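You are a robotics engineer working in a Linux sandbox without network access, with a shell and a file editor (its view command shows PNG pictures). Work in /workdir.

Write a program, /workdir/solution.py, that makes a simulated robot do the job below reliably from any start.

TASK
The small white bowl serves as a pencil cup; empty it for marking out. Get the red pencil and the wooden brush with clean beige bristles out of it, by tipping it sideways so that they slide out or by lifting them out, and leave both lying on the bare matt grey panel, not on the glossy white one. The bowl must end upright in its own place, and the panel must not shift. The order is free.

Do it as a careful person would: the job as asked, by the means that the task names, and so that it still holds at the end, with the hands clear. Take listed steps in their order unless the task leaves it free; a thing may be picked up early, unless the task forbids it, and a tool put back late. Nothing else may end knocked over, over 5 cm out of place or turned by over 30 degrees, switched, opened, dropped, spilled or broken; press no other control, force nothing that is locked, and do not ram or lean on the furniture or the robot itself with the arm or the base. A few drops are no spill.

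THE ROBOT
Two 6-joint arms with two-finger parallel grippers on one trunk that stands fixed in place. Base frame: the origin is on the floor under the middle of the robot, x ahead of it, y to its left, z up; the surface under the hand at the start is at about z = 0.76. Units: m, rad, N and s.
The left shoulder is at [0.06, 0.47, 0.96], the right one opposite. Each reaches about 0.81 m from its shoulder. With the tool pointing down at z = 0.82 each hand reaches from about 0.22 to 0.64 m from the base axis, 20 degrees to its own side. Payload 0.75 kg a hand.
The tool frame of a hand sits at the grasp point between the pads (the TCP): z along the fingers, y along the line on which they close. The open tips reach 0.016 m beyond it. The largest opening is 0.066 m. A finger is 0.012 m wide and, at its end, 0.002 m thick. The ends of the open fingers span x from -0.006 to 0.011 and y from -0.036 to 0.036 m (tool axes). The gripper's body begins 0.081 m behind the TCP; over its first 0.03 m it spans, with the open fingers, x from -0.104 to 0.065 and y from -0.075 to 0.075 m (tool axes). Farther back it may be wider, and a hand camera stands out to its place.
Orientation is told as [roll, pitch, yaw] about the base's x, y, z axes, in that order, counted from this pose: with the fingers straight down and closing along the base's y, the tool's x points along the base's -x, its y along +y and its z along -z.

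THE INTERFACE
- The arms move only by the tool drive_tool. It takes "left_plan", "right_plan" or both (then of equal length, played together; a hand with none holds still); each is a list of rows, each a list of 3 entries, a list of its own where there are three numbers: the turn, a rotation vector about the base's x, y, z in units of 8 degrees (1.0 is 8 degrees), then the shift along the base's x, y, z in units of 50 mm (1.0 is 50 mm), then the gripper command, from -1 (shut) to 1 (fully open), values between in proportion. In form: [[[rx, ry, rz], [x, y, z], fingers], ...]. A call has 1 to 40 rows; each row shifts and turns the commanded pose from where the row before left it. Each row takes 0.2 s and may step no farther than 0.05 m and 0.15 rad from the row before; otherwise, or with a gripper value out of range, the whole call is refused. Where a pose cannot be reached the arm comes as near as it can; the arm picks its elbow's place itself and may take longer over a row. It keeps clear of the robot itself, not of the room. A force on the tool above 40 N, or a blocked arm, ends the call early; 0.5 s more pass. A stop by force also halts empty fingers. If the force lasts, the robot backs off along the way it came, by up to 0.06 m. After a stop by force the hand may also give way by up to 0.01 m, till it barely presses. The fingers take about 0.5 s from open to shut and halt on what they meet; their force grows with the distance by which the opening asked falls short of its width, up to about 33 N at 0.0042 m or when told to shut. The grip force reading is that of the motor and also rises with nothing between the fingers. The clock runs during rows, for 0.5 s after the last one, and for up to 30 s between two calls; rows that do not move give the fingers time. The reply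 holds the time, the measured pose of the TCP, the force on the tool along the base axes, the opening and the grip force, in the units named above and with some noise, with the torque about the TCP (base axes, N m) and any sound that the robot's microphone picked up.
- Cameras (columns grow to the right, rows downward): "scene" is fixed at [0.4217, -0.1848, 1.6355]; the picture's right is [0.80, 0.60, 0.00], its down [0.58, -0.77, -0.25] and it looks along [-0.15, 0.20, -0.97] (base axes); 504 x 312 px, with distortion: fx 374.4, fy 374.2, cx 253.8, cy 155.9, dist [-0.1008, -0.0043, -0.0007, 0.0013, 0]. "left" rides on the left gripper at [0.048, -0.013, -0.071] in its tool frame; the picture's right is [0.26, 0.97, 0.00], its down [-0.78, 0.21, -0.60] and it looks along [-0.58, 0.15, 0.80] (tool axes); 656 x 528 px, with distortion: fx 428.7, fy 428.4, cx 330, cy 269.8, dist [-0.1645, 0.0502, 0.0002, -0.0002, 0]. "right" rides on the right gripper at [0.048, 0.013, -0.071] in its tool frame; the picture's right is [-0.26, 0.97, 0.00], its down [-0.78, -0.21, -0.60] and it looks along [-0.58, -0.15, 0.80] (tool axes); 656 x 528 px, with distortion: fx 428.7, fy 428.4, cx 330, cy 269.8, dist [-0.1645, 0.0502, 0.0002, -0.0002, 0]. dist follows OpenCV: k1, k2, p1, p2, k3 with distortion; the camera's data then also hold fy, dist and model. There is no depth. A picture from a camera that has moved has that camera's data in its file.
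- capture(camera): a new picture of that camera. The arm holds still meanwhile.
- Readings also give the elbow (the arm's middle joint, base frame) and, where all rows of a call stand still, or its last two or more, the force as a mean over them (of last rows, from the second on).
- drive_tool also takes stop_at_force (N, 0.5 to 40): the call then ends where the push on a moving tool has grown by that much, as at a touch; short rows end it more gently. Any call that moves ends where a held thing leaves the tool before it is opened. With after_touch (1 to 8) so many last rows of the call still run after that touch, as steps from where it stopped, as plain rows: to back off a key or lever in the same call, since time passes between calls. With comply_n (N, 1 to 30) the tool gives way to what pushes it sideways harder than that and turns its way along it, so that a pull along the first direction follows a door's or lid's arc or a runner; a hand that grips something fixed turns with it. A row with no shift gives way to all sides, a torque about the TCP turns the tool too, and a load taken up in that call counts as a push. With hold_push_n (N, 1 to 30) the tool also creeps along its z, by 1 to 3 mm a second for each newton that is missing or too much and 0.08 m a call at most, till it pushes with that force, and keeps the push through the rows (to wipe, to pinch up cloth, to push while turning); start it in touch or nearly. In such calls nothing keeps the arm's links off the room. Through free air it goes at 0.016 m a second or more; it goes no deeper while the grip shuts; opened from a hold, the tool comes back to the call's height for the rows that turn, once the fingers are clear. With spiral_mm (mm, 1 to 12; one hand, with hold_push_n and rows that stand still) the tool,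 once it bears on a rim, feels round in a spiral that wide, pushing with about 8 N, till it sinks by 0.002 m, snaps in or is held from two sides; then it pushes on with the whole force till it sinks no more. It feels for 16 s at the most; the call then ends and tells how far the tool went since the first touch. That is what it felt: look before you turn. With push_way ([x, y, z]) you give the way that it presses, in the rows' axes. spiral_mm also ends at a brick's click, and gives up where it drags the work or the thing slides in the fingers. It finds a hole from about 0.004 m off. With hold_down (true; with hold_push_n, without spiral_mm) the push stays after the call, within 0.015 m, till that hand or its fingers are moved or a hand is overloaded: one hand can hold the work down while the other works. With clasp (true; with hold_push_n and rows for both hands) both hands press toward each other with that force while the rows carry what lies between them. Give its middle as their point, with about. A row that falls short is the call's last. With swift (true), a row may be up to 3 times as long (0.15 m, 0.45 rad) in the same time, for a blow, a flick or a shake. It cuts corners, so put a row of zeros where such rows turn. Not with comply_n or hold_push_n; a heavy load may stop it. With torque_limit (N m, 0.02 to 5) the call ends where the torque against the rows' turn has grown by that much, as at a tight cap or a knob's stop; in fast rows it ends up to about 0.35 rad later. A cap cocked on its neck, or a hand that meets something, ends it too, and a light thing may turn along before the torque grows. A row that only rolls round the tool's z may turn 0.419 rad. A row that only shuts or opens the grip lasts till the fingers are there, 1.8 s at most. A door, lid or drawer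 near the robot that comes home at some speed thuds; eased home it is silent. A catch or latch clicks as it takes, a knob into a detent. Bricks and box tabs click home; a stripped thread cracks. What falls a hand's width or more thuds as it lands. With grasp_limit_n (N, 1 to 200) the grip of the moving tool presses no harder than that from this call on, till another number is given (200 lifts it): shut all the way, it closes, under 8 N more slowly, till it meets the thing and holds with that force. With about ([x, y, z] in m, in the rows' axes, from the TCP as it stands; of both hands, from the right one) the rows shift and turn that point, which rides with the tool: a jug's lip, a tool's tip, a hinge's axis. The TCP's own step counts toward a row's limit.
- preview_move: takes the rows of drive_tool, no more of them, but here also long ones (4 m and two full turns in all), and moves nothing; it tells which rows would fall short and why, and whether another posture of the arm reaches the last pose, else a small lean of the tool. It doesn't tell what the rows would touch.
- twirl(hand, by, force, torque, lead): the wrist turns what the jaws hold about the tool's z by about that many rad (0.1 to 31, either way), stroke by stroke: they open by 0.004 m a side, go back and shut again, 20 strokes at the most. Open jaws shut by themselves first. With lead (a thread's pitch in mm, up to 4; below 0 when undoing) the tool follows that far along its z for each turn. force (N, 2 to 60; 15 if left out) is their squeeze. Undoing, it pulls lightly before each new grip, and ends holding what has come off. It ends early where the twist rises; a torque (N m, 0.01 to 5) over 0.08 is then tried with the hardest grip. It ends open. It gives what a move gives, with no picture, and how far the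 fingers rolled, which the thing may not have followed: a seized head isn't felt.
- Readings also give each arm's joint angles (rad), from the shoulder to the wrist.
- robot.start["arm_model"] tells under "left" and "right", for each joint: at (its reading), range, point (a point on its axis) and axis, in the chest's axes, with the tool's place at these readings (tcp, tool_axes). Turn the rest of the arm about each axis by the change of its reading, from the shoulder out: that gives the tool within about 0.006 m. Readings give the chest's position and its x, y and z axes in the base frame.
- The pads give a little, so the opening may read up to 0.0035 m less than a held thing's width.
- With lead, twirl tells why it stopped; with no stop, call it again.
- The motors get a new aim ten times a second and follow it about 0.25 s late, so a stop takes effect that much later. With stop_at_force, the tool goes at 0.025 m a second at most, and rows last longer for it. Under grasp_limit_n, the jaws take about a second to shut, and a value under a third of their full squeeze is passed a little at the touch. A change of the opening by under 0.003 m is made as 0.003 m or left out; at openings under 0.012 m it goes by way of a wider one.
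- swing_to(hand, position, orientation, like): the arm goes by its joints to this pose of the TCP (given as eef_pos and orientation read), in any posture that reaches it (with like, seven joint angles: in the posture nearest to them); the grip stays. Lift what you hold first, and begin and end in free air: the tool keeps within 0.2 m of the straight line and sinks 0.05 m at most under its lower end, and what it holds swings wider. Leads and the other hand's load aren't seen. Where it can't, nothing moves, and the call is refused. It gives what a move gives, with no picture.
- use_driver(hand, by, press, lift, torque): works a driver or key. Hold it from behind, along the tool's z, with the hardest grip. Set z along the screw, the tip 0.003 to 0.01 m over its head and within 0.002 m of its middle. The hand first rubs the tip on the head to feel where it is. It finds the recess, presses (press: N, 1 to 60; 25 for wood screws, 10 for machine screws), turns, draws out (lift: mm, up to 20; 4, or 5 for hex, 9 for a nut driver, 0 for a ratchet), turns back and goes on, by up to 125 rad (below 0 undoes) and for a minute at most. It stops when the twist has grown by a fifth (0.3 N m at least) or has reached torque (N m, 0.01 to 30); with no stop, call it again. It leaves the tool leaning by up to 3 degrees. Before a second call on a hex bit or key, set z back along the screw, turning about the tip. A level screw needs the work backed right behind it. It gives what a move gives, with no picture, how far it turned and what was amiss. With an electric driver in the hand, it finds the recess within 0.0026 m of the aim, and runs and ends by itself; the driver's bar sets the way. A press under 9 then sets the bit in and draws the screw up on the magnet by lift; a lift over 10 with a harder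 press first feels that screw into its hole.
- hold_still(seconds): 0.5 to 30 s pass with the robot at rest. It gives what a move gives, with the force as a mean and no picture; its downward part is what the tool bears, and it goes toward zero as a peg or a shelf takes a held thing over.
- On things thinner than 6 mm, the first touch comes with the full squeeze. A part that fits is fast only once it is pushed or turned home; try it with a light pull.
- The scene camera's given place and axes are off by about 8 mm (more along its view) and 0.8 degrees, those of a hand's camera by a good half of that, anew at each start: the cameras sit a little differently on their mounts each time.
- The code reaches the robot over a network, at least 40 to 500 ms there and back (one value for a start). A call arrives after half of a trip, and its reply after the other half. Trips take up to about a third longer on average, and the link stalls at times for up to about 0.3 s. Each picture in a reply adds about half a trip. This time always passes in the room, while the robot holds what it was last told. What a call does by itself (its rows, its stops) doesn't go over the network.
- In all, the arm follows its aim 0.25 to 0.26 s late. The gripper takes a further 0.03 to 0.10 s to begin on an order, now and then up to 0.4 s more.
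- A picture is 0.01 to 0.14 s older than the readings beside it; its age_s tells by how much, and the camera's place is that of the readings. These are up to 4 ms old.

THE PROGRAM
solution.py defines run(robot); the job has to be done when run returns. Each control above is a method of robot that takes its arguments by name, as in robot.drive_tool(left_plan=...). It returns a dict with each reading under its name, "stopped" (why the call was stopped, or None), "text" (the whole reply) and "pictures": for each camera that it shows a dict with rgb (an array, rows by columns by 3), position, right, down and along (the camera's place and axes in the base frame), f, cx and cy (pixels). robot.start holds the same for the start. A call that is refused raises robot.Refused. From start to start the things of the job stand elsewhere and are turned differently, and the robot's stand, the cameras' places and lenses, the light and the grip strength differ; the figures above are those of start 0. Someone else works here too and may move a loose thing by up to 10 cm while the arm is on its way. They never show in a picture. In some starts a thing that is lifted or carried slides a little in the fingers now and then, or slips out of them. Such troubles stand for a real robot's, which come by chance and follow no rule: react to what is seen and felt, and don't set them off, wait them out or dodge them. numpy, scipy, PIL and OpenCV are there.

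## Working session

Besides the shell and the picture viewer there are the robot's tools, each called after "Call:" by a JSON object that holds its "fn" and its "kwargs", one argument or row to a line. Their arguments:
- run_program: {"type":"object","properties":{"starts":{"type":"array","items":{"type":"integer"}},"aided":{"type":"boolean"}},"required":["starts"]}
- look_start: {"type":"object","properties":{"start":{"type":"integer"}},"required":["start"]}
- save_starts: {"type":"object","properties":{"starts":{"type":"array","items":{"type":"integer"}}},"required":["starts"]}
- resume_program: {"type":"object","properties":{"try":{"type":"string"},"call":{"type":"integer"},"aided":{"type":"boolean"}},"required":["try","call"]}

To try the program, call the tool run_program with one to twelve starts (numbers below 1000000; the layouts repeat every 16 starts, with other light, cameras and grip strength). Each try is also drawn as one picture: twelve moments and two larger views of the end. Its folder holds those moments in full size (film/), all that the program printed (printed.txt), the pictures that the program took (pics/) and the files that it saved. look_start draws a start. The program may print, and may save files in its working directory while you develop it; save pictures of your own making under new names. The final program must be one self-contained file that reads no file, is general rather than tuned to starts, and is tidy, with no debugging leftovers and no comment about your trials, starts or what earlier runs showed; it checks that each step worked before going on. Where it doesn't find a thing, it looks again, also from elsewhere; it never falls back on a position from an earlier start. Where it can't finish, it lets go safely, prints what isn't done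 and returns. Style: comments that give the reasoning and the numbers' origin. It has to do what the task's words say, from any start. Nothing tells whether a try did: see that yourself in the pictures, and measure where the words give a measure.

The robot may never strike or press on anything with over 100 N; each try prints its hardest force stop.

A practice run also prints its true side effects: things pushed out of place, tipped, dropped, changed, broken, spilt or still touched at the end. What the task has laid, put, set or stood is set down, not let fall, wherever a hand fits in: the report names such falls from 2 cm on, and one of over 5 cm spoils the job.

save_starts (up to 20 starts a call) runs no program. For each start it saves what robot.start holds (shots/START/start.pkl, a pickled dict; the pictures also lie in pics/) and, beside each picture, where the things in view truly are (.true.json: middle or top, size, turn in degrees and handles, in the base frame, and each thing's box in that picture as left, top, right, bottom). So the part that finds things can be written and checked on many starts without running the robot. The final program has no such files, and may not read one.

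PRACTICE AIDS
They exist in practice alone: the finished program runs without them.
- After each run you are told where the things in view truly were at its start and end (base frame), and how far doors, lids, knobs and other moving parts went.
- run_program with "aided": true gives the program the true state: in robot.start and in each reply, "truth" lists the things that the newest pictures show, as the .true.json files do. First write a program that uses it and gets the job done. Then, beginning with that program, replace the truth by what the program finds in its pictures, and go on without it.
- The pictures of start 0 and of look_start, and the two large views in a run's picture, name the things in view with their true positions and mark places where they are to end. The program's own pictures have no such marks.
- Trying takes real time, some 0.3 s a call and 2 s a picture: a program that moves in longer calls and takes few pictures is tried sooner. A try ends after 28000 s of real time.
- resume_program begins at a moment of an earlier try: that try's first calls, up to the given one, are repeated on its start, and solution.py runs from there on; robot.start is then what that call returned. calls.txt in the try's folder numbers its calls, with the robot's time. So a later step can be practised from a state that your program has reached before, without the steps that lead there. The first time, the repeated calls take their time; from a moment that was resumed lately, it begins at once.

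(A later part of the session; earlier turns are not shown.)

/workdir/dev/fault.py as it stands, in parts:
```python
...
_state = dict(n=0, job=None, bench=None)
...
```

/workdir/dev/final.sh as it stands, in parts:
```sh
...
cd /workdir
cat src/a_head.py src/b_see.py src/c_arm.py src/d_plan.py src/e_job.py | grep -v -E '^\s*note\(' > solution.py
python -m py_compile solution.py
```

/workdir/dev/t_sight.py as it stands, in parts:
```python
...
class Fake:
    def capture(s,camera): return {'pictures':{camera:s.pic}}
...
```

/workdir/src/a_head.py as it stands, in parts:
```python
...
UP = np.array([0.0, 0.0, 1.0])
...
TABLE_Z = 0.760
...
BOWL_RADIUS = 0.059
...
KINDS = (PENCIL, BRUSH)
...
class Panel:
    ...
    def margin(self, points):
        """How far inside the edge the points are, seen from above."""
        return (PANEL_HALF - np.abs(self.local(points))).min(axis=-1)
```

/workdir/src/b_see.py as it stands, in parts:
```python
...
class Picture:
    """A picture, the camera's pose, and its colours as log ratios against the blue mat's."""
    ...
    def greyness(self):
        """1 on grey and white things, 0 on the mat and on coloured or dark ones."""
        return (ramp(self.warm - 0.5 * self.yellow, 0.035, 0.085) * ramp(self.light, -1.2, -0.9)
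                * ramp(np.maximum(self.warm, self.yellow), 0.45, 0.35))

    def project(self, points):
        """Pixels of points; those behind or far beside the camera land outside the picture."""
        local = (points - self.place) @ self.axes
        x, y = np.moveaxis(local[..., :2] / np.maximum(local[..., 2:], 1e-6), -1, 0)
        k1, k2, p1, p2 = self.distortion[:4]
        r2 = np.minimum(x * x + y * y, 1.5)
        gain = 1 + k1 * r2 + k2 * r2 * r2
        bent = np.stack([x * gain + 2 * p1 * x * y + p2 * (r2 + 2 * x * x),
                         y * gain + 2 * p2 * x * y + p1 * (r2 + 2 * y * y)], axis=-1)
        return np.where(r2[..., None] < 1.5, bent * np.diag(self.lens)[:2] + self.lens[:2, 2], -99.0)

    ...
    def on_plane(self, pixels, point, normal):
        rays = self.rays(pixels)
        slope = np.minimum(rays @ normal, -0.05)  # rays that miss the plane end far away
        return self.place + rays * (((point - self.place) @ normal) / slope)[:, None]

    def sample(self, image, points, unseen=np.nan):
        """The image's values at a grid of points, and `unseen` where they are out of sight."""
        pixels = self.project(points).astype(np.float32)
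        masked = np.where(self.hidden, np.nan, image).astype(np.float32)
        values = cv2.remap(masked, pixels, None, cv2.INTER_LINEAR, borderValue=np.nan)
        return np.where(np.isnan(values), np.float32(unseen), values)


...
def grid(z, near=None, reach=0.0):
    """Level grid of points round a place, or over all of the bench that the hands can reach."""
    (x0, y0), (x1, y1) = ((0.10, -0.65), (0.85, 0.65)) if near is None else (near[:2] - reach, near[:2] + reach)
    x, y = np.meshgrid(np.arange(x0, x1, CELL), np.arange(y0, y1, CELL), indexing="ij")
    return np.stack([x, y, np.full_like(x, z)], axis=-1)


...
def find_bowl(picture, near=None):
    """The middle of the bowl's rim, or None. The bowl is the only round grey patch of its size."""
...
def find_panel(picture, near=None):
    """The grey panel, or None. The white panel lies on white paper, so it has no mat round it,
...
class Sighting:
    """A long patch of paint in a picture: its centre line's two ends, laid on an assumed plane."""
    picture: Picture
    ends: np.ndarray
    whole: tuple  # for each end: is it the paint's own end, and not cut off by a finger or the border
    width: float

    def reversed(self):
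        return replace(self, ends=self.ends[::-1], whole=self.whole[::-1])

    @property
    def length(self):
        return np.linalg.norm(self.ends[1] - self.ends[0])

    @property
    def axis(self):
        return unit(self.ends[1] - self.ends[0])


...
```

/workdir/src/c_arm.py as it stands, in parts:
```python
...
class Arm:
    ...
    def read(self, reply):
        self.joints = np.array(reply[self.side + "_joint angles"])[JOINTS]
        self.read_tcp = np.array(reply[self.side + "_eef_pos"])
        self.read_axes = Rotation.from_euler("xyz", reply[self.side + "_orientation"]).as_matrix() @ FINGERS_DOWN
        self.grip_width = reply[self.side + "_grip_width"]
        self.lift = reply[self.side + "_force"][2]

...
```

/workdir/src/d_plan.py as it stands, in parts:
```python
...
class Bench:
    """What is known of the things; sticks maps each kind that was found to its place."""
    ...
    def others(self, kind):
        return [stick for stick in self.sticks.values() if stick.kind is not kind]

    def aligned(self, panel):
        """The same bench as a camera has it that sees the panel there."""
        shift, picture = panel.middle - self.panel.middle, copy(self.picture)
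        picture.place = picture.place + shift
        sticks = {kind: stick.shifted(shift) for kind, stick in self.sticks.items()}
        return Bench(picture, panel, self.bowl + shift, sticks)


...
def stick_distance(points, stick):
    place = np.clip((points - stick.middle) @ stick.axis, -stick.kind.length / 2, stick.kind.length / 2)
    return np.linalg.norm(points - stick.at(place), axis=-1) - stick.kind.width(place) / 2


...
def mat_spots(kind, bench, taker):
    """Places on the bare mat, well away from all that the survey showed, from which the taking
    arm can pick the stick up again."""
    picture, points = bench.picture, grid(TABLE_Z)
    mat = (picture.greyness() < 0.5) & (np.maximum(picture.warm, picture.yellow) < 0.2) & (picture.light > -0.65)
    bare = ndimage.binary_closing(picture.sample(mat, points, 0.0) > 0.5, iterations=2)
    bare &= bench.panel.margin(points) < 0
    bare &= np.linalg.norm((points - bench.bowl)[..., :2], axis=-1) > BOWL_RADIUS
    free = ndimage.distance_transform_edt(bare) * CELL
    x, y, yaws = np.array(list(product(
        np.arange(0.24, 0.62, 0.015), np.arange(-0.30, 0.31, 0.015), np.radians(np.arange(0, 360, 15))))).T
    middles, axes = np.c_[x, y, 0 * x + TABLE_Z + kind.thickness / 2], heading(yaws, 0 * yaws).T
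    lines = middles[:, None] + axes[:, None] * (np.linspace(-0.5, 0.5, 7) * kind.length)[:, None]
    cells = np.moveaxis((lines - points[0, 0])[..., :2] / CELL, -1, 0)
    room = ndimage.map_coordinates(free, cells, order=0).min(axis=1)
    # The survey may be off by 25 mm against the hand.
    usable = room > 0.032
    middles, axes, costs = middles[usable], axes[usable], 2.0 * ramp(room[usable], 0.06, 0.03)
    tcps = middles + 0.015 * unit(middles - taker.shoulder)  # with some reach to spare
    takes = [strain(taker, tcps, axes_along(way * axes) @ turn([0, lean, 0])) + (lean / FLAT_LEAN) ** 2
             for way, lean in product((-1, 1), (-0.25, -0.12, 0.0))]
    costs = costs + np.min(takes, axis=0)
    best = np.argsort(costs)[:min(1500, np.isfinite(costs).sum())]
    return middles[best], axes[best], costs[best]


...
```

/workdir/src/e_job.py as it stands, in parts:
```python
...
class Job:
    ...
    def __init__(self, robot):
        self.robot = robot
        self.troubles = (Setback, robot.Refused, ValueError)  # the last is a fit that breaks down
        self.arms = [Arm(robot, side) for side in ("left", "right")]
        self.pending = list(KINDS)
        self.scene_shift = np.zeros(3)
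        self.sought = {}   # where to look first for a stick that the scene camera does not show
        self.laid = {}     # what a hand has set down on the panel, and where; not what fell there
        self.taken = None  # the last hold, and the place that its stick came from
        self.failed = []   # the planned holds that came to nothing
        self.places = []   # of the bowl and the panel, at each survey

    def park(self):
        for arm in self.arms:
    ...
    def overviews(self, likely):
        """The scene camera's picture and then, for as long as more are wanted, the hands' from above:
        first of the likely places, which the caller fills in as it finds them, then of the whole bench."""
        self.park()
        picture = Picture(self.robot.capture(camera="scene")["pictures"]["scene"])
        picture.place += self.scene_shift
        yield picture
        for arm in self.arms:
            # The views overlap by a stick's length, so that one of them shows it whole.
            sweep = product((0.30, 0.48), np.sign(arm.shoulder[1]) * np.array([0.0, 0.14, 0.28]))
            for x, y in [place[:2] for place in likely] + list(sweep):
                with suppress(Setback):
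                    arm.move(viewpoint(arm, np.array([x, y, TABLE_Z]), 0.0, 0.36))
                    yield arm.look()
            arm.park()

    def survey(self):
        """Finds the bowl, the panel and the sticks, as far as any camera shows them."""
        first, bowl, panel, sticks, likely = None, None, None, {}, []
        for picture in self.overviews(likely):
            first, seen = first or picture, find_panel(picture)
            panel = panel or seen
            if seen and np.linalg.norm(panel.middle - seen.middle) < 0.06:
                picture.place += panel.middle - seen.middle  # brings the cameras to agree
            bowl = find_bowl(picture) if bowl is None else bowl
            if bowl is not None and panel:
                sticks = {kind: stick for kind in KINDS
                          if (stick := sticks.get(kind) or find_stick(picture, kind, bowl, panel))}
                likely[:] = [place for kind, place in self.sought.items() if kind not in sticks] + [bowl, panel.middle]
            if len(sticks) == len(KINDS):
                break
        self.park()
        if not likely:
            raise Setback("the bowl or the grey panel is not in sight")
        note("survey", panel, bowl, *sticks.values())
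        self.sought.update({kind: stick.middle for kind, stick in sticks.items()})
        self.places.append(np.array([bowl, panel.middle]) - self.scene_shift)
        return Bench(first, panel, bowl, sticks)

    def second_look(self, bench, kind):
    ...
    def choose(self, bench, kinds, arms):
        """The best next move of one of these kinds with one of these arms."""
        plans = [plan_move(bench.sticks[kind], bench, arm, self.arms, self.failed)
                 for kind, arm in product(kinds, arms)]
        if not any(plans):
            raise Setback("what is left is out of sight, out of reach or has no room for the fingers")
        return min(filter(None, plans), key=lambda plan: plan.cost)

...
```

View /workdir/view/glare.png

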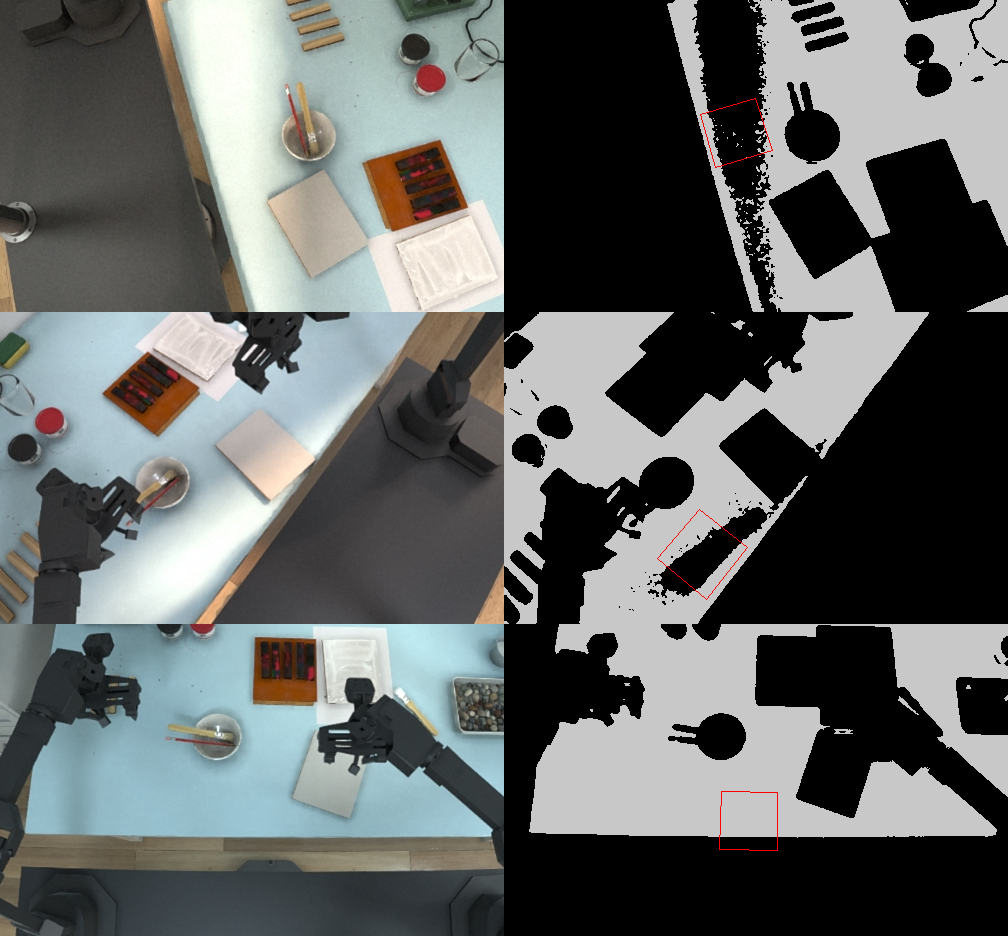

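```bash
cd /workdir && python - <<'E'
def sub(f,a,b):
    s=open(f).read(); assert s.count(a)==1,(f,a,s.count(a)); open(f,'w').write(s.replace(a,b))
f='src/b_see.py'
sub(f,'''    def project(self, points):''','''    def bareness(self):
        """True where the mat shows: neither grey nor coloured nor dark."""
        return (self.greyness() < 0.5) & (np.maximum(self.warm, self.yellow) < 0.2) & (self.light > -0.65)

    def shifted(self, shift):
        """The same picture, had the camera stood that far off."""
        picture = copy(self)
        picture.place = self.place + shift
        return picture

    def project(self, points):''')
f='src/d_plan.py'
sub(f,'''    picture: Picture
    panel: Panel''','''    pictures: list
    panel: Panel''')
sub(f,'''        shift, picture = panel.middle - self.panel.middle, copy(self.picture)
        picture.place = picture.place + shift
        sticks = {kind: stick.shifted(shift) for kind, stick in self.sticks.items()}
        return Bench(picture, panel, self.bowl + shift, sticks)
''','''        shift = panel.middle - self.panel.middle
        sticks = {kind: stick.shifted(shift) for kind, stick in self.sticks.items()}
        return Bench([picture.shifted(shift) for picture in self.pictures], panel, self.bowl + shift, sticks)
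''')
sub(f,'''    picture, points = bench.picture, grid(TABLE_Z)
    mat = (picture.greyness() < 0.5) & (np.maximum(picture.warm, picture.yellow) < 0.2) & (picture.light > -0.65)
    bare = ndimage.binary_closing(picture.sample(mat, points, 0.0) > 0.5, iterations=2)
    bare &= bench.panel.margin(points) < 0
    bare &= np.linalg.norm((points - bench.bowl)[..., :2], axis=-1) > BOWL_RADIUS
''','''    points = grid(TABLE_Z)
    # Glare whitens the mat only from some directions, so one picture that shows it bare is enough.
    bare = np.any([picture.sample(picture.bareness(), points, 0.0) > 0.5 for picture in bench.pictures], axis=0)
    bare = ndimage.binary_closing(bare, iterations=2) & (bench.panel.margin(points) < 0)
    bare &= np.linalg.norm((points - bench.bowl)[..., :2], axis=-1) > BOWL_RADIUS
    for other in bench.others(kind):
        bare &= stick_distance(points + UP * (other.middle[2] - TABLE_Z), other) > 0.002
''')
f='src/e_job.py'
sub(f,'''        self.sought = {}   # where to look first for a stick that the scene camera does not show
        self.laid = {}     # what a hand has set down on the panel, and where; not what fell there
        self.taken = None  # the last hold, and the place that its stick came from
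        self.failed = []   # the planned holds that came to nothing
        self.places = []   # of the bowl and the panel, at each survey
''','''        self.sought = {}    # where to look first for a stick that the scene camera does not show
        self.stuck = False  # no move was found, so the next survey takes all its views
        self.laid = {}      # what a hand has set down on the panel, and where; not what fell there
        self.taken = None   # the last hold, and the place that its stick came from
        self.failed = []    # the planned holds that came to nothing
        self.places = []    # of the bowl and the panel, each time that the fixed camera has shown both
''')
sub(f,'''        picture = Picture(self.robot.capture(camera="scene")["pictures"]["scene"])
        picture.place += self.scene_shift
        yield picture
''','''        yield Picture(self.robot.capture(camera="scene")["pictures"]["scene"]).shifted(self.scene_shift)
''')
sub(f,'''        first, bowl, panel, sticks, likely = None, None, None, {}, []
        for picture in self.overviews(likely):
            first, seen = first or picture, find_panel(picture)
            panel = panel or seen
            if seen and np.linalg.norm(panel.middle - seen.middle) < 0.06:
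                picture.place += panel.middle - seen.middle  # brings the cameras to agree
            bowl = find_bowl(picture) if bowl is None else bowl
            if bowl is not None and panel:
''','''        pictures, bowl, panel, sticks, likely = [], None, None, {}, []
        for picture in self.overviews(likely):
            seen = find_panel(picture)
            panel = panel or seen
            if seen and np.linalg.norm(panel.middle - seen.middle) < 0.06:
                picture = picture.shifted(panel.middle - seen.middle)  # brings the cameras to agree
            pictures.append(picture)
            bowl = find_bowl(picture) if bowl is None else bowl
            if bowl is not None and panel:
                if picture.tcp is None:
                    self.places.append(np.array([bowl, panel.middle]) - self.scene_shift)
''')
sub(f,'''            if len(sticks) == len(KINDS):
''','''            if len(sticks) == len(KINDS) and not self.stuck:
''')
sub(f,'''        self.places.append(np.array([bowl, panel.middle]) - self.scene_shift)
        return Bench(first, panel, bowl, sticks)
''','''        return Bench(pictures, panel, bowl, sticks)
''')
sub(f,'''        if not any(plans):
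            raise''','''        self.stuck = not any(plans)
        if self.stuck:
            raise''')
E
cat >> dev/fault.py <<'E'
_pic_init = Picture.__init__
def _pic(self, data):
    mode = _state.get('mode')
    if mode in ('F', 'G') and data['rgb'].shape[1] < 600:
        _pic_init(self, data); rgb = data['rgb'].astype(np.float32)
        if mode == 'G':
            rgb = rgb * (300 / np.median(rgb[self.bareness()][:, 1]))
        else:
            v, u = np.mgrid[:rgb.shape[0], :rgb.shape[1]]
            p = self.on_plane(np.c_[u.ravel(), v.ravel()], TABLE_Z * UP, UP).reshape(*u.shape, 3)
            g = np.exp(-((p[..., 0] - 0.30) / 0.07) ** 4 - ((p[..., 1] - 0.16) / 0.2) ** 4)[..., None] * (p[..., :1] > 0.23)
            rgb = rgb + 0.85 * g * (np.array([250, 240, 238]) - rgb)
        data = {**data, 'rgb': np.clip(rgb, 0, 255).astype(np.uint8)}
        cv2.imwrite('faulted_scene.png', data['rgb'][..., ::-1])
    _pic_init(self, data)
Picture.__init__ = _pic
E
dev/fbuild.sh F; awk 'length>120{print FILENAME": "FNR}' src/*.py; grep -n 'bench.picture\b\|\.picture\b' src/d_plan.py src/e_job.py
```

```text
(no output)
```

Call:
{"fn": "run_program", "kwargs": {
  "starts": [132,149,159],
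  "aided": true
}}

```text
start 132: the program ran to its end; ended at 107 s after 63 calls; force stops 0; side effects: none; picture: runs/040_start132/film.png
truly, at the start (base frame, m): pencil middle [0.485, 0.199, 0.81], turned -90.0 degrees; bare panel top [0.437, -0.152, 0.768], turned -147.0 degrees; paint brush middle [0.51, 0.199, 0.809], turned -93.0 degrees; bare panel middle [0.437, -0.152, 0.764], turned -145.0 degrees; small bowl middle [0.5, 0.16, 0.786], turned -90.0 degrees; unpainted slat middle [0.63, 0.4, 0.764], turned -89.0 degrees; glue brush middle [0.59, -0.363, 0.764], turned 38.0 degrees; unpainted slat middle [0.636, 0.448, 0.764], turned -90.0 degrees; paper sheet middle [0.7, -0.2, 0.76], its own corners [[0.551, -0.095, 0.76], [0.551, -0.305, 0.761], [0.848, -0.305, 0.761], [0.848, -0.095, 0.76]], 100% lying open; glued panel middle [0.707, -0.193, 0.764], turned -88.0 degrees; painted board middle [0.705, -0.014, 0.764], turned -91.0 degrees; red-tipped slat middle [0.727, -0.082, 0.772], turned -92.0 degrees
truly, at the end (base frame, m): pencil middle [0.449, -0.14, 0.772], turned -71.0 degrees; bare panel top [0.437, -0.152, 0.768], turned -147.0 degrees; paint brush middle [0.416, -0.166, 0.772], turned -72.0 degrees; veined round pebble middle [0.541, -0.49, 0.767], turned 66.0 degrees; round pebble middle [0.55, -0.506, 0.769], turned -29.0 degrees; speckled round pebble middle [0.549, -0.523, 0.767], turned -142.0 degrees; chipped pebble middle [0.556, -0.49, 0.768], turned 111.0 degrees; small veined round pebble middle [0.549, -0.537, 0.767], turned -80.0 degrees; speckled round pebble middle [0.55, -0.555, 0.767], turned 147.0 degrees; round pebble middle [0.545, -0.574, 0.77], turned 125.0 degrees; small veined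 angular pebble middle [0.565, -0.48, 0.767], turned 22.0 degrees; speckled long pebble middle [0.562, -0.53, 0.766], turned 34.0 degrees; veined angular pebble middle [0.568, -0.514, 0.767], turned 40.0 degrees; speckled round pebble middle [0.565, -0.544, 0.77], turned -163.0 degrees; speckled round pebble middle [0.547, -0.596, 0.768], turned -159.0 degrees; large angular pebble middle [0.579, -0.491, 0.771], turned -136.0 degrees
The pencil lies on the grey panel.
The brush lies on the grey panel.

start 149: the program ran to its end; ended at 107 s after 63 calls; force stops 0; side effects: none; picture: runs/040_start149/film.png
truly, at the start (base frame, m): pencil middle [0.485, 0.199, 0.81], turned -90.0 degrees; bare panel top [0.419, -0.128, 0.768], turned -111.0 degrees; paint brush middle [0.51, 0.199, 0.809], turned -93.0 degrees; bare panel middle [0.419, -0.128, 0.764], turned -109.0 degrees; small bowl middle [0.5, 0.16, 0.786], turned -90.0 degrees; unpainted slat middle [0.63, 0.4, 0.764], turned -89.0 degrees; unpainted slat middle [0.636, 0.448, 0.764], turned -90.0 degrees; unpainted slat middle [0.63, 0.496, 0.764], turned -87.0 degrees; unpainted slat middle [0.636, 0.544, 0.764], turned -90.0 degrees; unpainted slat middle [0.63, 0.592, 0.764], turned -91.0 degrees; painted board middle [0.705, -0.014, 0.764], turned -91.0 degrees; red-tipped slat middle [0.727, -0.082, 0.772], turned -92.0 degrees; blue-dabbed slat middle [0.731, -0.055, 0.772], turned -91.0 degrees; paper sheet middle [0.7, -0.2, 0.76], its own corners [[0.552, -0.095, 0.76], [0.552, -0.305, 0.761], [0.848, -0.305, 0.761], [0.849, -0.095, 0.76]], 100% lying open; red-streaked slat middle [0.732, -0.022, 0.772], turned -92.0 degrees; glued panel middle [0.707, -0.193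, 0.764], turned -88.0 degrees
truly, at the end (base frame, m): pencil middle [0.414, -0.147, 0.772], turned -44.0 degrees; bare panel top [0.419, -0.128, 0.768], turned -112.0 degrees; paint brush middle [0.437, -0.095, 0.772], turned -34.0 degrees; small long pebble middle [0.55, -0.478, 0.766], turned -166.0 degrees; round pebble middle [0.55, -0.506, 0.769], turned -29.0 degrees; speckled round pebble middle [0.55, -0.523, 0.767], turned -142.0 degrees; chipped pebble middle [0.556, -0.49, 0.768], turned 111.0 degrees; small veined round pebble middle [0.549, -0.537, 0.767], turned -80.0 degrees; speckled round pebble middle [0.55, -0.555, 0.767], turned 147.0 degrees; small veined angular pebble middle [0.565, -0.48, 0.767], turned 22.0 degrees; round pebble middle [0.545, -0.574, 0.77], turned 125.0 degrees; speckled long pebble middle [0.562, -0.529, 0.766], turned 34.0 degrees; veined angular pebble middle [0.569, -0.514, 0.767], turned 40.0 degrees; speckled round pebble middle [0.565, -0.544, 0.77], turned -163.0 degrees; large angular pebble middle [0.579, -0.491, 0.771], turned -136.0 degrees; speckled round pebble middle [0.547, -0.596, 0.768], turned -159.0 degrees
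The pencil lies on the grey panel.
The brush lies on the grey panel.

start 159: the program ran to its end; ended at 103 s after 63 calls; force stops 0; side effects: none; picture: runs/040_start159/film.png
truly, at the start (base frame, m): pencil middle [0.435, 0.149, 0.81], turned -90.0 degrees; bare panel top [0.415, -0.138, 0.768], turned 33.0 degrees; paint brush middle [0.46, 0.149, 0.809], turned -93.0 degrees; bare panel middle [0.415, -0.138, 0.764], turned 35.0 degrees; small bowl middle [0.45, 0.11, 0.786], turned -90.0 degrees; unpainted slat middle [0.58, 0.35, 0.764], turned -89.0 degrees; unpainted slat middle [0.586, 0.398, 0.764], turned -90.0 degrees; painted board middle [0.655, -0.064, 0.764], turned -91.0 degrees; red-tipped slat middle [0.677, -0.132, 0.772], turned -92.0 degrees; blue-dabbed slat middle [0.681, -0.105, 0.772], turned -91.0 degrees; red-streaked slat middle [0.682, -0.072, 0.772], turned -92.0 degrees; pink-and-green slat middle [0.682, -0.038, 0.772], turned -90.0 degrees; unpainted slat middle [0.58, 0.446, 0.764], turned -87.0 degrees; red-blotched slat middle [0.682, -0.009, 0.772], turned -88.0 degrees; paper sheet middle [0.65, -0.25, 0.76], its own corners [[0.502, -0.145, 0.76], [0.502, -0.355, 0.761], [0.798, -0.355, 0.761], [0.798, -0.145, 0.76]], 100% lying open; glued panel middle [0.657, -0.243, 0.764], turned -88.0 degrees
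truly, at the end (base frame, m): pencil middle [0.435, -0.115, 0.772], turned -75.0 degrees; bare panel top [0.415, -0.138, 0.768], turned 33.0 degrees; paint brush middle [0.394, -0.148, 0.772], turned -75.0 degrees; veined round pebble middle [0.491, -0.54, 0.767], turned 66.0 degrees; small long pebble middle [0.5, -0.528, 0.766], turned -166.0 degrees; round pebble middle [0.5, -0.556, 0.769], turned -29.0 degrees; chipped pebble middle [0.506, -0.54, 0.768], turned 111.0 degrees; small veined angular pebble middle [0.515, -0.53, 0.767], turned 22.0 degrees; speckled round pebble middle [0.5, -0.573, 0.767], turned -142.0 degrees; small veined round pebble middle [0.499, -0.587, 0.767], turned -80.0 degrees; large angular pebble middle [0.529, -0.541, 0.771], turned -136.0 degrees; veined angular pebble middle [0.519, -0.564, 0.767], turned 40.0 degrees; speckled long pebble middle [0.512, -0.579, 0.766], turned 34.0 degrees; speckled round pebble middle [0.5, -0.605, 0.767], turned 147.0 degrees; speckled round pebble middle [0.515, -0.594, 0.77], turned -163.0 degrees; round pebble middle [0.495, -0.624, 0.77], turned 125.0 degrees
The pencil lies on the grey panel.
The brush lies on the grey panel.
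```

```bash
cd /workdir && for r in runs/040_start*; do echo == $r; grep -E 'plan|felt|eased|at grasp|release|SETBACK|STOPPED|SOUND|bare panel|small bowl|cpu' $r/notes.txt | cut -c1-150; done; python - <<'E'
from PIL import Image
import numpy as np
Image.fromarray(np.hstack([np.array(Image.open(f'runs/040_start{n}/faulted_scene.png')) for n in (132,149,159)])).save('view/f.png')
E
```

```text
== runs/040_start132
  5 plan [left c=5.8 final=True s=39 way=1 lean=-30 -> [pen [ 416.6 -150.1  771.8] yaw 106.0 rise 0.0]]
  7    TRUE bare panel [ 437. -152.  764.] -145.0 0 [0.76, 0.768]
  7    TRUE small bowl [500. 160. 786.] -90.0 0 [0.76, 0.811]
 15 plan [left c=8.0 final=True s=49 way=1 lean=-30 -> [bru [ 414.8 -170.1  772. ] yaw 109.4 rise 0.0]]
 23 at grasp [ 1.  -1.6  2.7] [0.65 0.14 0.27]
 30 at release [ 1.6 -0.   1.5] [bru [ 416.3 -170.2  789.4] yaw 109.3 rise -0.4]
 35 plan [left c=6.5 final=True s=39 way=1 lean=-35 -> [pen [ 453.4 -141.9  771.8] yaw 106.0 rise 0.0]]
 43 plan [left c=8.5 final=True s=49 way=1 lean=-30 -> [pen [ 451.2 -145.9  771.8] yaw 109.5 rise 0.0]]
 51 at grasp [ 0.2  0.5 -0.2] [ 0.1  -0.39 -0.19]
 58 at release [0.9 0.1 0.8] [pen [ 452.2 -145.7  785.7] yaw 109.7 rise -0.2]
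 63 cpu 8.6
== runs/040_start149
  5 plan [left c=3.9 final=True s=-6 way=1 lean=-35 -> [bru [ 422.  -111.9  772. ] yaw 139.0 rise 0.0]]
  7    TRUE bare panel [ 419. -128.  764.] -109.0 0 [0.76, 0.768]
  7    TRUE small bowl [500. 160. 786.] -90.0 0 [0.76, 0.811]
 15 plan [left c=3.7 final=True s=-11 way=1 lean=-35 -> [bru [ 432.4 -100.5  772. ] yaw 144.8 rise 0.0]]
 23 at grasp [ 0.1  0.9 -1.1] [-0.7  -0.13  0.43]
 30 at release [ 0.2  1.1 -2.8] [bru [432.7 -99.3 782.4] yaw 144.5 rise 0.3]
 35 plan [left c=6.8 final=True s=44 way=1 lean=-30 -> [pen [ 414.3 -148.9  771.8] yaw 139.0 rise 0.0]]
 37    TRUE bare panel [ 419. -128.  764.] -110.0 0 [0.76, 0.768]
 37    TRUE small bowl [500. 160. 786.] -89.0 0 [0.76, 0.811]
 43 plan [left c=6.9 final=True s=44 way=1 lean=-30 -> [pen [ 413.4 -152.9  771.8] yaw 134.9 rise 0.0]]
 51 at grasp [ 0.2 -1.   1.7] [ 0.42 -0.01  0.1 ]
 58 at release [-1.6 -0.5  0.5] [pen [ 411.4 -153.7  787.1] yaw 134.2 rise 0.1]
 63 cpu 8.4
== runs/040_start159
  5    TRUE bare panel [ 415. -138.  764.] 35.0 0 [0.76, 0.768]
  5    TRUE small bowl [450. 110. 786.] -90.0 0 [0.76, 0.811]
  5 plan [left c=3.9 final=True s=-1 way=1 lean=-35 -> [bru [ 396.6 -144.1  772. ] yaw 121.0 rise 0.0]]
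 15 plan [left c=6.2 final=True s=43 way=1 lean=-25 -> [bru [ 398.  -153.3  772. ] yaw 107.4 rise 0.0]]
 23 at grasp [-1.  -0.8  0.5] [ 0.24 -0.13 -0.05]
 30 at release [ 0.2  1.1 -4.1] [bru [ 398.3 -152.1  780.9] yaw 107.6 rise 0.2]
 35 plan [left c=6.2 final=True s=39 way=1 lean=-30 -> [pen [ 438.7 -121.5  771.8] yaw 106.0 rise 0.0]]
 43 plan [left c=6.3 final=True s=43 way=1 lean=-25 -> [pen [ 440.5 -121.9  771.8] yaw 107.5 rise 0.0]]
 51 at grasp [ 0.4 -0.3 -0.2] [ 0.08 -0.01  0.12]
 58 at release [-0.1  0.2  0.9] [pen [ 440.5 -121.6  785.4] yaw 107.6 rise 0.0]
 63 cpu 8.2
```

View /workdir/view/f.png

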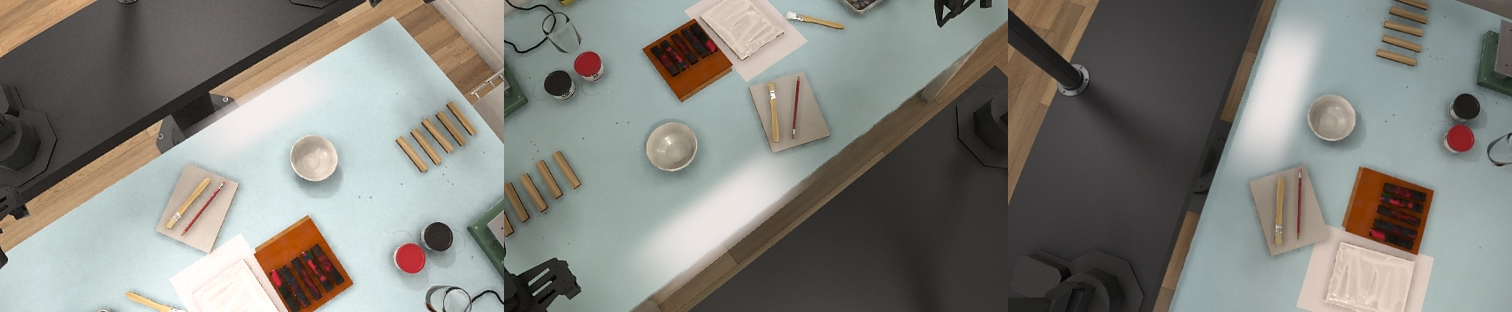

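```bash
cd /workdir && python - <<'E'
def sub(f,a,b):
    s=open(f).read(); assert s.count(a)==1,(f,a,s.count(a)); open(f,'w').write(s.replace(a,b))
f='src/b_see.py'
sub(f,'''    def bareness(self):
        """True where the mat shows: neither grey nor coloured nor dark."""
        return (self.greyness() < 0.5) & (np.maximum(self.warm, self.yellow) < 0.2) & (self.light > -0.65)

''','')
f='src/d_plan.py'
sub(f,'''    pictures: list
    panel: Panel''','''    picture: Picture
    panel: Panel''')
sub(f,'''Bench([picture.shifted(shift) for picture in self.pictures], panel,''','''Bench(self.picture.shifted(shift), panel,''')
sub(f,'''    points = grid(TABLE_Z)
    # Glare whitens the mat only from some directions, so one picture that shows it bare is enough.
    bare = np.any([picture.sample(picture.bareness(), points, 0.0) > 0.5 for picture in bench.pictures], axis=0)
    bare = ndimage.binary_closing(bare, iterations=2) & (bench.panel.margin(points) < 0)
    bare &= np.linalg.norm((points - bench.bowl)[..., :2], axis=-1) > BOWL_RADIUS
    for other in bench.others(kind):
        bare &= stick_distance(points + UP * (other.middle[2] - TABLE_Z), other) > 0.002
''','''    picture, points = bench.picture, grid(TABLE_Z)
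    mat = (picture.greyness() < 0.5) & (np.maximum(picture.warm, picture.yellow) < 0.2) & (picture.light > -0.65)
    bare = ndimage.binary_closing(picture.sample(mat, points, 0.0) > 0.5, iterations=2)
    bare &= bench.panel.margin(points) < 0
    bare &= np.linalg.norm((points - bench.bowl)[..., :2], axis=-1) > BOWL_RADIUS
''')
f='src/e_job.py'
sub(f,'''        self.sought = {}    # where to look first for a stick that the scene camera does not show
        self.stuck = False  # no move was found, so the next survey takes all its views
        self.laid = {}      # what a hand has set down on the panel, and where; not what fell there
        self.taken = None   # the last hold, and the place that its stick came from
        self.failed = []    # the planned holds that came to nothing
        self.places = []    # of the bowl and the panel, each time that the fixed camera has shown both
''','''        self.sought = {}   # where to look first for a stick that the scene camera does not show
        self.laid = {}     # what a hand has set down on the panel, and where; not what fell there
        self.taken = None  # the last hold, and the place that its stick came from
        self.failed = []   # the planned holds that came to nothing
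        self.places = []   # of the bowl and the panel, each time that the fixed camera has shown both
''')
sub(f,'''        pictures, bowl, panel, sticks, likely = [], None, None, {}, []
        for picture in self.overviews(likely):
            seen = find_panel(picture)
''','''        first, bowl, panel, sticks, likely = None, None, None, {}, []
        for picture in self.overviews(likely):
            first, seen = first or picture, find_panel(picture)
''')
sub(f,'''            pictures.append(picture)
''','')
sub(f,''' and not self.stuck:''',''':''')
sub(f,'''Bench(pictures, panel''','''Bench(first, panel''')
sub(f,'''        self.stuck = not any(plans)
        if self.stuck:
''','''        if not any(plans):
''')
sub('dev/fault.py','rgb[self.bareness()]','rgb[(self.greyness() < 0.5) & (np.maximum(self.warm, self.yellow) < 0.2) & (self.light > -0.65)]')
E
dev/final.sh; diff dev/final_v4.py solution.py; dev/fbuild.sh G
```

```text
167a168,173
>     def shifted(self, shift):
>         """The same picture, had the camera stood that far off."""
>         picture = copy(self)
>         picture.place = self.place + shift
>         return picture
> 
770,771c776
<         shift, picture = panel.middle - self.panel.middle, copy(self.picture)
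<         picture.place = picture.place + shift
---
>         shift = panel.middle - self.panel.middle
773c778
<         return Bench(picture, panel, self.bowl + shift, sticks)
---
>         return Bench(self.picture.shifted(shift), panel, self.bowl + shift, sticks)
1077,1080c1082,1085
< def ease_off(arm, aim):
<     """A hand that has stopped short of its aim bears on the top. As they open or shut, its fingers would scrape
<     over that, or drag the panel along. The least step upward that the shoulder follows takes the load off."""
<     if arm.tcp[2] > aim[2] + 0.0008:
---
> def ease_off(arm):
>     """Fingers that bear on the top would scrape over it as they open or shut, or drag the panel along.
>     The least step upward that the shoulder follows takes the load off."""
>     if arm.bears:
1084c1089
< def take(hold, stick, panel):
---
> def take(hold, stick):
1090,1091c1095,1096
<     if lies_flat(stick) and (arm.bears or panel.margin(tcp) > -hold.opening / 2):
<         ease_off(arm, tcp)
---
>     if lies_flat(stick):
>         ease_off(arm)
1134c1139
<     ease_off(arm, tcp)
---
>     ease_off(arm)
1152c1157
<         self.places = []   # of the bowl and the panel, at each survey
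---
>         self.places = []   # of the bowl and the panel, each time that the fixed camera has shown both
1164,1166c1169
<         picture = Picture(self.robot.capture(camera="scene")["pictures"]["scene"])
<         picture.place += self.scene_shift
<         yield picture
---
>         yield Picture(self.robot.capture(camera="scene")["pictures"]["scene"]).shifted(self.scene_shift)
1183c1186
<                 picture.place += panel.middle - seen.middle  # brings the cameras to agree
---
>                 picture = picture.shifted(panel.middle - seen.middle)  # brings the cameras to agree
1185a1189,1190
>                 if picture.tcp is None:
>                     self.places.append(np.array([bowl, panel.middle]) - self.scene_shift)
1195d1199
<         self.places.append(np.array([bowl, panel.middle]) - self.scene_shift)
1249c1253
<         hold = take(plan.hold, stick, bench.panel)
---
>         hold = take(plan.hold, stick)
```

Call:
{"fn": "run_program", "kwargs": {
  "starts": [132,149,159,160],
  "aided": true
}}

```text
start 132: the program ran to its end; ended at 1080 s after 568 calls; force stops 0; side effects: none; picture: runs/041_start132/film.png
truly, at the start (base frame, m): pencil middle [0.485, 0.199, 0.81], turned -90.0 degrees; bare panel top [0.437, -0.152, 0.768], turned -147.0 degrees; paint brush middle [0.51, 0.199, 0.809], turned -93.0 degrees; bare panel middle [0.437, -0.152, 0.764], turned -145.0 degrees; small bowl middle [0.5, 0.16, 0.786], turned -90.0 degrees; unpainted slat middle [0.63, 0.4, 0.764], turned -89.0 degrees; glue brush middle [0.59, -0.363, 0.764], turned 38.0 degrees; unpainted slat middle [0.636, 0.448, 0.764], turned -90.0 degrees; paper sheet middle [0.7, -0.2, 0.76], its own corners [[0.551, -0.095, 0.76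], [0.551, -0.305, 0.761], [0.848, -0.305, 0.761], [0.848, -0.095, 0.76]], 100% lying open; glued panel middle [0.707, -0.193, 0.764], turned -88.0 degrees; painted board middle [0.705, -0.014, 0.764], turned -91.0 degrees; red-tipped slat middle [0.727, -0.082, 0.772], turned -92.0 degrees
truly, at the end (base frame, m): pencil middle [0.485, 0.199, 0.81], turned -90.0 degrees; bare panel top [0.437, -0.152, 0.768], turned -147.0 degrees; paint brush middle [0.51, 0.199, 0.809], turned -93.0 degrees; veined round pebble middle [0.541, -0.49, 0.767], turned 66.0 degrees; round pebble middle [0.55, -0.506, 0.769], turned -29.0 degrees; small long pebble middle [0.55, -0.478, 0.766], turned -166.0 degrees; speckled round pebble middle [0.549, -0.523, 0.767], turned -142.0 degrees; chipped pebble middle [0.556, -0.49, 0.768], turned 111.0 degrees; small veined round pebble middle [0.549, -0.537, 0.767], turned -80.0 degrees; speckled round pebble middle [0.55, -0.555, 0.767], turned 147.0 degrees; round pebble middle [0.545, -0.574, 0.77], turned 125.0 degrees; small veined angular pebble middle [0.565, -0.48, 0.767], turned 22.0 degrees; speckled long pebble middle [0.562, -0.53, 0.766], turned 34.0 degrees; veined angular pebble middle [0.568, -0.514, 0.767], turned 40.0 degrees; speckled round pebble middle [0.565, -0.544, 0.77], turned -163.0 degrees; speckled round pebble middle [0.547, -0.596, 0.768], turned -159.0 degrees
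Setback: the hand does not see the brush where it was
Setback: what is left is out of sight, out of reach or has no room for the fingers
Setback: what is left is out of sight, out of reach or has no room for the fingers
Setback: what is left is out of sight, out of reach or has no room for the fingers
Setback: what is left is out of sight, out of reach or has no room for the fingers
Setback: what is left is out of sight, out of reach or has no room for the fingers
Setback: what is left is out of sight, out of reach or has no room for the fingers
Setback: what is left is out of sight, out of reach or has no room for the fingers
Setback: what is left is out of sight, out of reach or has no room for the fingers
Setback: what is left is out of sight, out of reach or has no room for the fingers
Setback: what is left is out of sight, out of reach or has no room for the fingers
Setback: what is left is out of sight, out of reach or has no room for the fingers
Setback: what is left is out of sight, out of reach or has no room for the fingers
Setback: what is left is out of sight, out of reach or has no room for the fingers
Setback: what is left is out of sight, out of reach or has no room for the fingers
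Setback: what is left is out of sight, out of reach or has no room for the fingers
Setback: what is left is out of sight, out of reach or has no room for the fingers
Setback: what is left is out of sight, out of reach or has no room for the fingers
Setback: what is left is out of sight, out of reach or has no room for the fingers
Setback: what is left is out of sight, out of reach or has no room for the fingers
The pencil is NOT seen lying on the grey panel.
The brush is NOT seen lying on the grey panel.

start 149: the program ran to its end; ended at 1262 s after 692 calls; force stops 0; side effects: none; picture: runs/041_start149/film.png
truly, at the start (base frame, m): pencil middle [0.485, 0.199, 0.81], turned -90.0 degrees; bare panel top [0.419, -0.128, 0.768], turned -111.0 degrees; paint brush middle [0.51, 0.199, 0.809], turned -93.0 degrees; bare panel middle [0.419, -0.128, 0.764], turned -109.0 degrees; small bowl middle [0.5, 0.16, 0.786], turned -90.0 degrees; unpainted slat middle [0.63, 0.4, 0.764], turned -89.0 degrees; unpainted slat middle [0.636, 0.448, 0.764], turned -90.0 degrees; unpainted slat middle [0.63, 0.496, 0.764], turned -87.0 degrees; unpainted slat middle [0.636, 0.544, 0.764], turned -90.0 degrees; unpainted slat middle [0.63, 0.592, 0.764], turned -91.0 degrees; painted board middle [0.705, -0.014, 0.764], turned -91.0 degrees; red-tipped slat middle [0.727, -0.082, 0.772], turned -92.0 degrees; blue-dabbed slat middle [0.731, -0.055, 0.772], turned -91.0 degrees; paper sheet middle [0.7, -0.2, 0.76], its own corners [[0.552, -0.095, 0.76], [0.552, -0.305, 0.761], [0.848, -0.305, 0.761], [0.849, -0.095, 0.76]], 100% lying open; red-streaked slat middle [0.732, -0.022, 0.772], turned -92.0 degrees; glued panel middle [0.707, -0.193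, 0.764], turned -88.0 degrees
truly, at the end (base frame, m): pencil middle [0.485, 0.198, 0.81], turned -90.0 degrees; bare panel top [0.418, -0.13, 0.768], turned -111.0 degrees; paint brush middle [0.431, -0.106, 0.772], turned -180.0 degrees; round pebble middle [0.55, -0.506, 0.769], turned -29.0 degrees; speckled round pebble middle [0.55, -0.523, 0.767], turned -142.0 degrees; chipped pebble middle [0.556, -0.49, 0.768], turned 111.0 degrees; small veined round pebble middle [0.549, -0.537, 0.767], turned -80.0 degrees; small veined angular pebble middle [0.565, -0.48, 0.767], turned 22.0 degrees; speckled round pebble middle [0.55, -0.555, 0.767], turned 147.0 degrees; round pebble middle [0.545, -0.574, 0.77], turned 125.0 degrees; speckled long pebble middle [0.562, -0.529, 0.766], turned 34.0 degrees; veined angular pebble middle [0.569, -0.514, 0.767], turned 40.0 degrees; speckled round pebble middle [0.565, -0.544, 0.77], turned -163.0 degrees; large angular pebble middle [0.579, -0.491, 0.771], turned -136.0 degrees; speckled round pebble middle [0.547, -0.596, 0.768], turned -159.0 degrees; round pebble middle [0.565, -0.565, 0.768], turned -149.0 degrees
Setback: what is left is out of sight, out of reach or has no room for the fingers
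Setback: the right arm stopped: stopped in row 7 (right hand): the held thing left the tool; the commanded pose is now the measured one
Setback: what is left is out of sight, out of reach or has no room for the fingers
Setback: what is left is out of sight, out of reach or has no room for the fingers
Setback: what is left is out of sight, out of reach or has no room for the fingers
Setback: what is left is out of sight, out of reach or has no room for the fingers
Setback: what is left is out of sight, out of reach or has no room for the fingers
Setback: what is left is out of sight, out of reach or has no room for the fingers
Setback: what is left is out of sight, out of reach or has no room for the fingers
Setback: what is left is out of sight, out of reach or has no room for the fingers
Setback: what is left is out of sight, out of reach or has no room for the fingers
Setback: what is left is out of sight, out of reach or has no room for the fingers
Setback: what is left is out of sight, out of reach or has no room for the fingers
Setback: what is left is out of sight, out of reach or has no room for the fingers
Setback: what is left is out of sight, out of reach or has no room for the fingers
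Setback: what is left is out of sight, out of reach or has no room for the fingers
Setback: what is left is out of sight, out of reach or has no room for the fingers
The pencil is NOT seen lying on the grey panel.
The brush lies on the grey panel.

start 159: the program ran to its end; ended at 1449 s after 803 calls; force stops 0; side effects: none; picture: runs/041_start159/film.png
truly, at the start (base frame, m): pencil middle [0.435, 0.149, 0.81], turned -90.0 degrees; bare panel top [0.415, -0.138, 0.768], turned 33.0 degrees; paint brush middle [0.46, 0.149, 0.809], turned -93.0 degrees; bare panel middle [0.415, -0.138, 0.764], turned 35.0 degrees; small bowl middle [0.45, 0.11, 0.786], turned -90.0 degrees; unpainted slat middle [0.58, 0.35, 0.764], turned -89.0 degrees; unpainted slat middle [0.586, 0.398, 0.764], turned -90.0 degrees; painted board middle [0.655, -0.064, 0.764], turned -91.0 degrees; red-tipped slat middle [0.677, -0.132, 0.772], turned -92.0 degrees; blue-dabbed slat middle [0.681, -0.105, 0.772], turned -91.0 degrees; red-streaked slat middle [0.682, -0.072, 0.772], turned -92.0 degrees; pink-and-green slat middle [0.682, -0.038, 0.772], turned -90.0 degrees; unpainted slat middle [0.58, 0.446, 0.764], turned -87.0 degrees; red-blotched slat middle [0.682, -0.009, 0.772], turned -88.0 degrees; paper sheet middle [0.65, -0.25, 0.76], its own corners [[0.502, -0.145, 0.76], [0.502, -0.355, 0.761], [0.798, -0.355, 0.761], [0.798, -0.145, 0.76]], 100% lying open; glued panel middle [0.657, -0.243, 0.764], turned -88.0 degrees
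truly, at the end (base frame, m): pencil middle [0.394, -0.16, 0.772], turned -76.0 degrees; bare panel top [0.416, -0.139, 0.768], turned 33.0 degrees; paint brush middle [0.437, -0.128, 0.772], turned -75.0 degrees; veined round pebble middle [0.491, -0.54, 0.767], turned 66.0 degrees; small long pebble middle [0.5, -0.528, 0.766], turned -166.0 degrees; round pebble middle [0.5, -0.556, 0.769], turned -29.0 degrees; chipped pebble middle [0.506, -0.54, 0.768], turned 111.0 degrees; small veined angular pebble middle [0.515, -0.53, 0.767], turned 22.0 degrees; speckled round pebble middle [0.5, -0.573, 0.767], turned -142.0 degrees; small veined round pebble middle [0.499, -0.587, 0.767], turned -80.0 degrees; large angular pebble middle [0.529, -0.541, 0.771], turned -136.0 degrees; veined angular pebble middle [0.519, -0.564, 0.767], turned 40.0 degrees; speckled long pebble middle [0.512, -0.579, 0.766], turned 34.0 degrees; speckled round pebble middle [0.5, -0.605, 0.767], turned 147.0 degrees; speckled round pebble middle [0.515, -0.594, 0.77], turned -163.0 degrees; round pebble middle [0.495, -0.624, 0.77], turned 125.0 degrees
Setback: the hand does not see the brush where it was
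Setback: what is left is out of sight, out of reach or has no room for the fingers
Setback: the hand does not see the pencil where it was
The pencil lies on the grey panel.
The brush lies on the grey panel.

start 160: the program ran to its end; ended at 159 s after 73 calls; force stops 0; side effects: none; picture: runs/041_start160/film.png
truly, at the start (base frame, m): pencil middle [0.435, 0.149, 0.81], turned -90.0 degrees; bare panel top [0.348, -0.121, 0.768], turned -72.0 degrees; paint brush middle [0.46, 0.149, 0.809], turned -93.0 degrees; small bowl middle [0.45, 0.11, 0.786], turned -90.0 degrees; bare panel middle [0.348, -0.121, 0.764], turned -70.0 degrees; unpainted slat middle [0.58, 0.35, 0.764], turned -89.0 degrees; unpainted slat middle [0.586, 0.398, 0.764], turned -90.0 degrees; unpainted slat middle [0.58, 0.446, 0.764], turned -87.0 degrees; unpainted slat middle [0.586, 0.494, 0.764], turned -90.0 degrees; unpainted slat middle [0.58, 0.542, 0.764], turned -91.0 degrees; painted board middle [0.655, -0.064, 0.764], turned -91.0 degrees; lid middle [0.78, 0.25, 0.806], turned -90.0 degrees; red-tipped slat middle [0.677, -0.132, 0.772], turned -92.0 degrees; blue-dabbed slat middle [0.681, -0.105, 0.772], turned -91.0 degrees; red-streaked slat middle [0.682, -0.072, 0.772], turned -92.0 degrees; black paint pot middle [0.78, 0.25, 0.784], turned -90.0 degrees
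truly, at the end (base frame, m): pencil middle [0.333, -0.129, 0.772], turned -12.0 degrees; bare panel top [0.348, -0.121, 0.768], turned -72.0 degrees; paint brush middle [0.344, -0.091, 0.772], turned -5.0 degrees; veined round pebble middle [0.491, -0.54, 0.767], turned 66.0 degrees; small long pebble middle [0.5, -0.528, 0.766], turned -166.0 degrees; round pebble middle [0.5, -0.556, 0.769], turned -29.0 degrees; chipped pebble middle [0.506, -0.54, 0.768], turned 111.0 degrees; small veined angular pebble middle [0.515, -0.53, 0.767], turned 22.0 degrees; speckled round pebble middle [0.499, -0.573, 0.767], turned -142.0 degrees; small veined round pebble middle [0.499, -0.587, 0.767], turned -80.0 degrees; large angular pebble middle [0.529, -0.541, 0.771], turned -136.0 degrees; veined angular pebble middle [0.518, -0.564, 0.767], turned 40.0 degrees; speckled long pebble middle [0.512, -0.579, 0.766], turned 34.0 degrees; speckled round pebble middle [0.5, -0.605, 0.767], turned 147.0 degrees; speckled round pebble middle [0.515, -0.594, 0.77], turned -163.0 degrees; round pebble middle [0.495, -0.624, 0.77], turned 125.0 degrees
The pencil lies on the grey panel.
The brush lies on the grey panel.
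```

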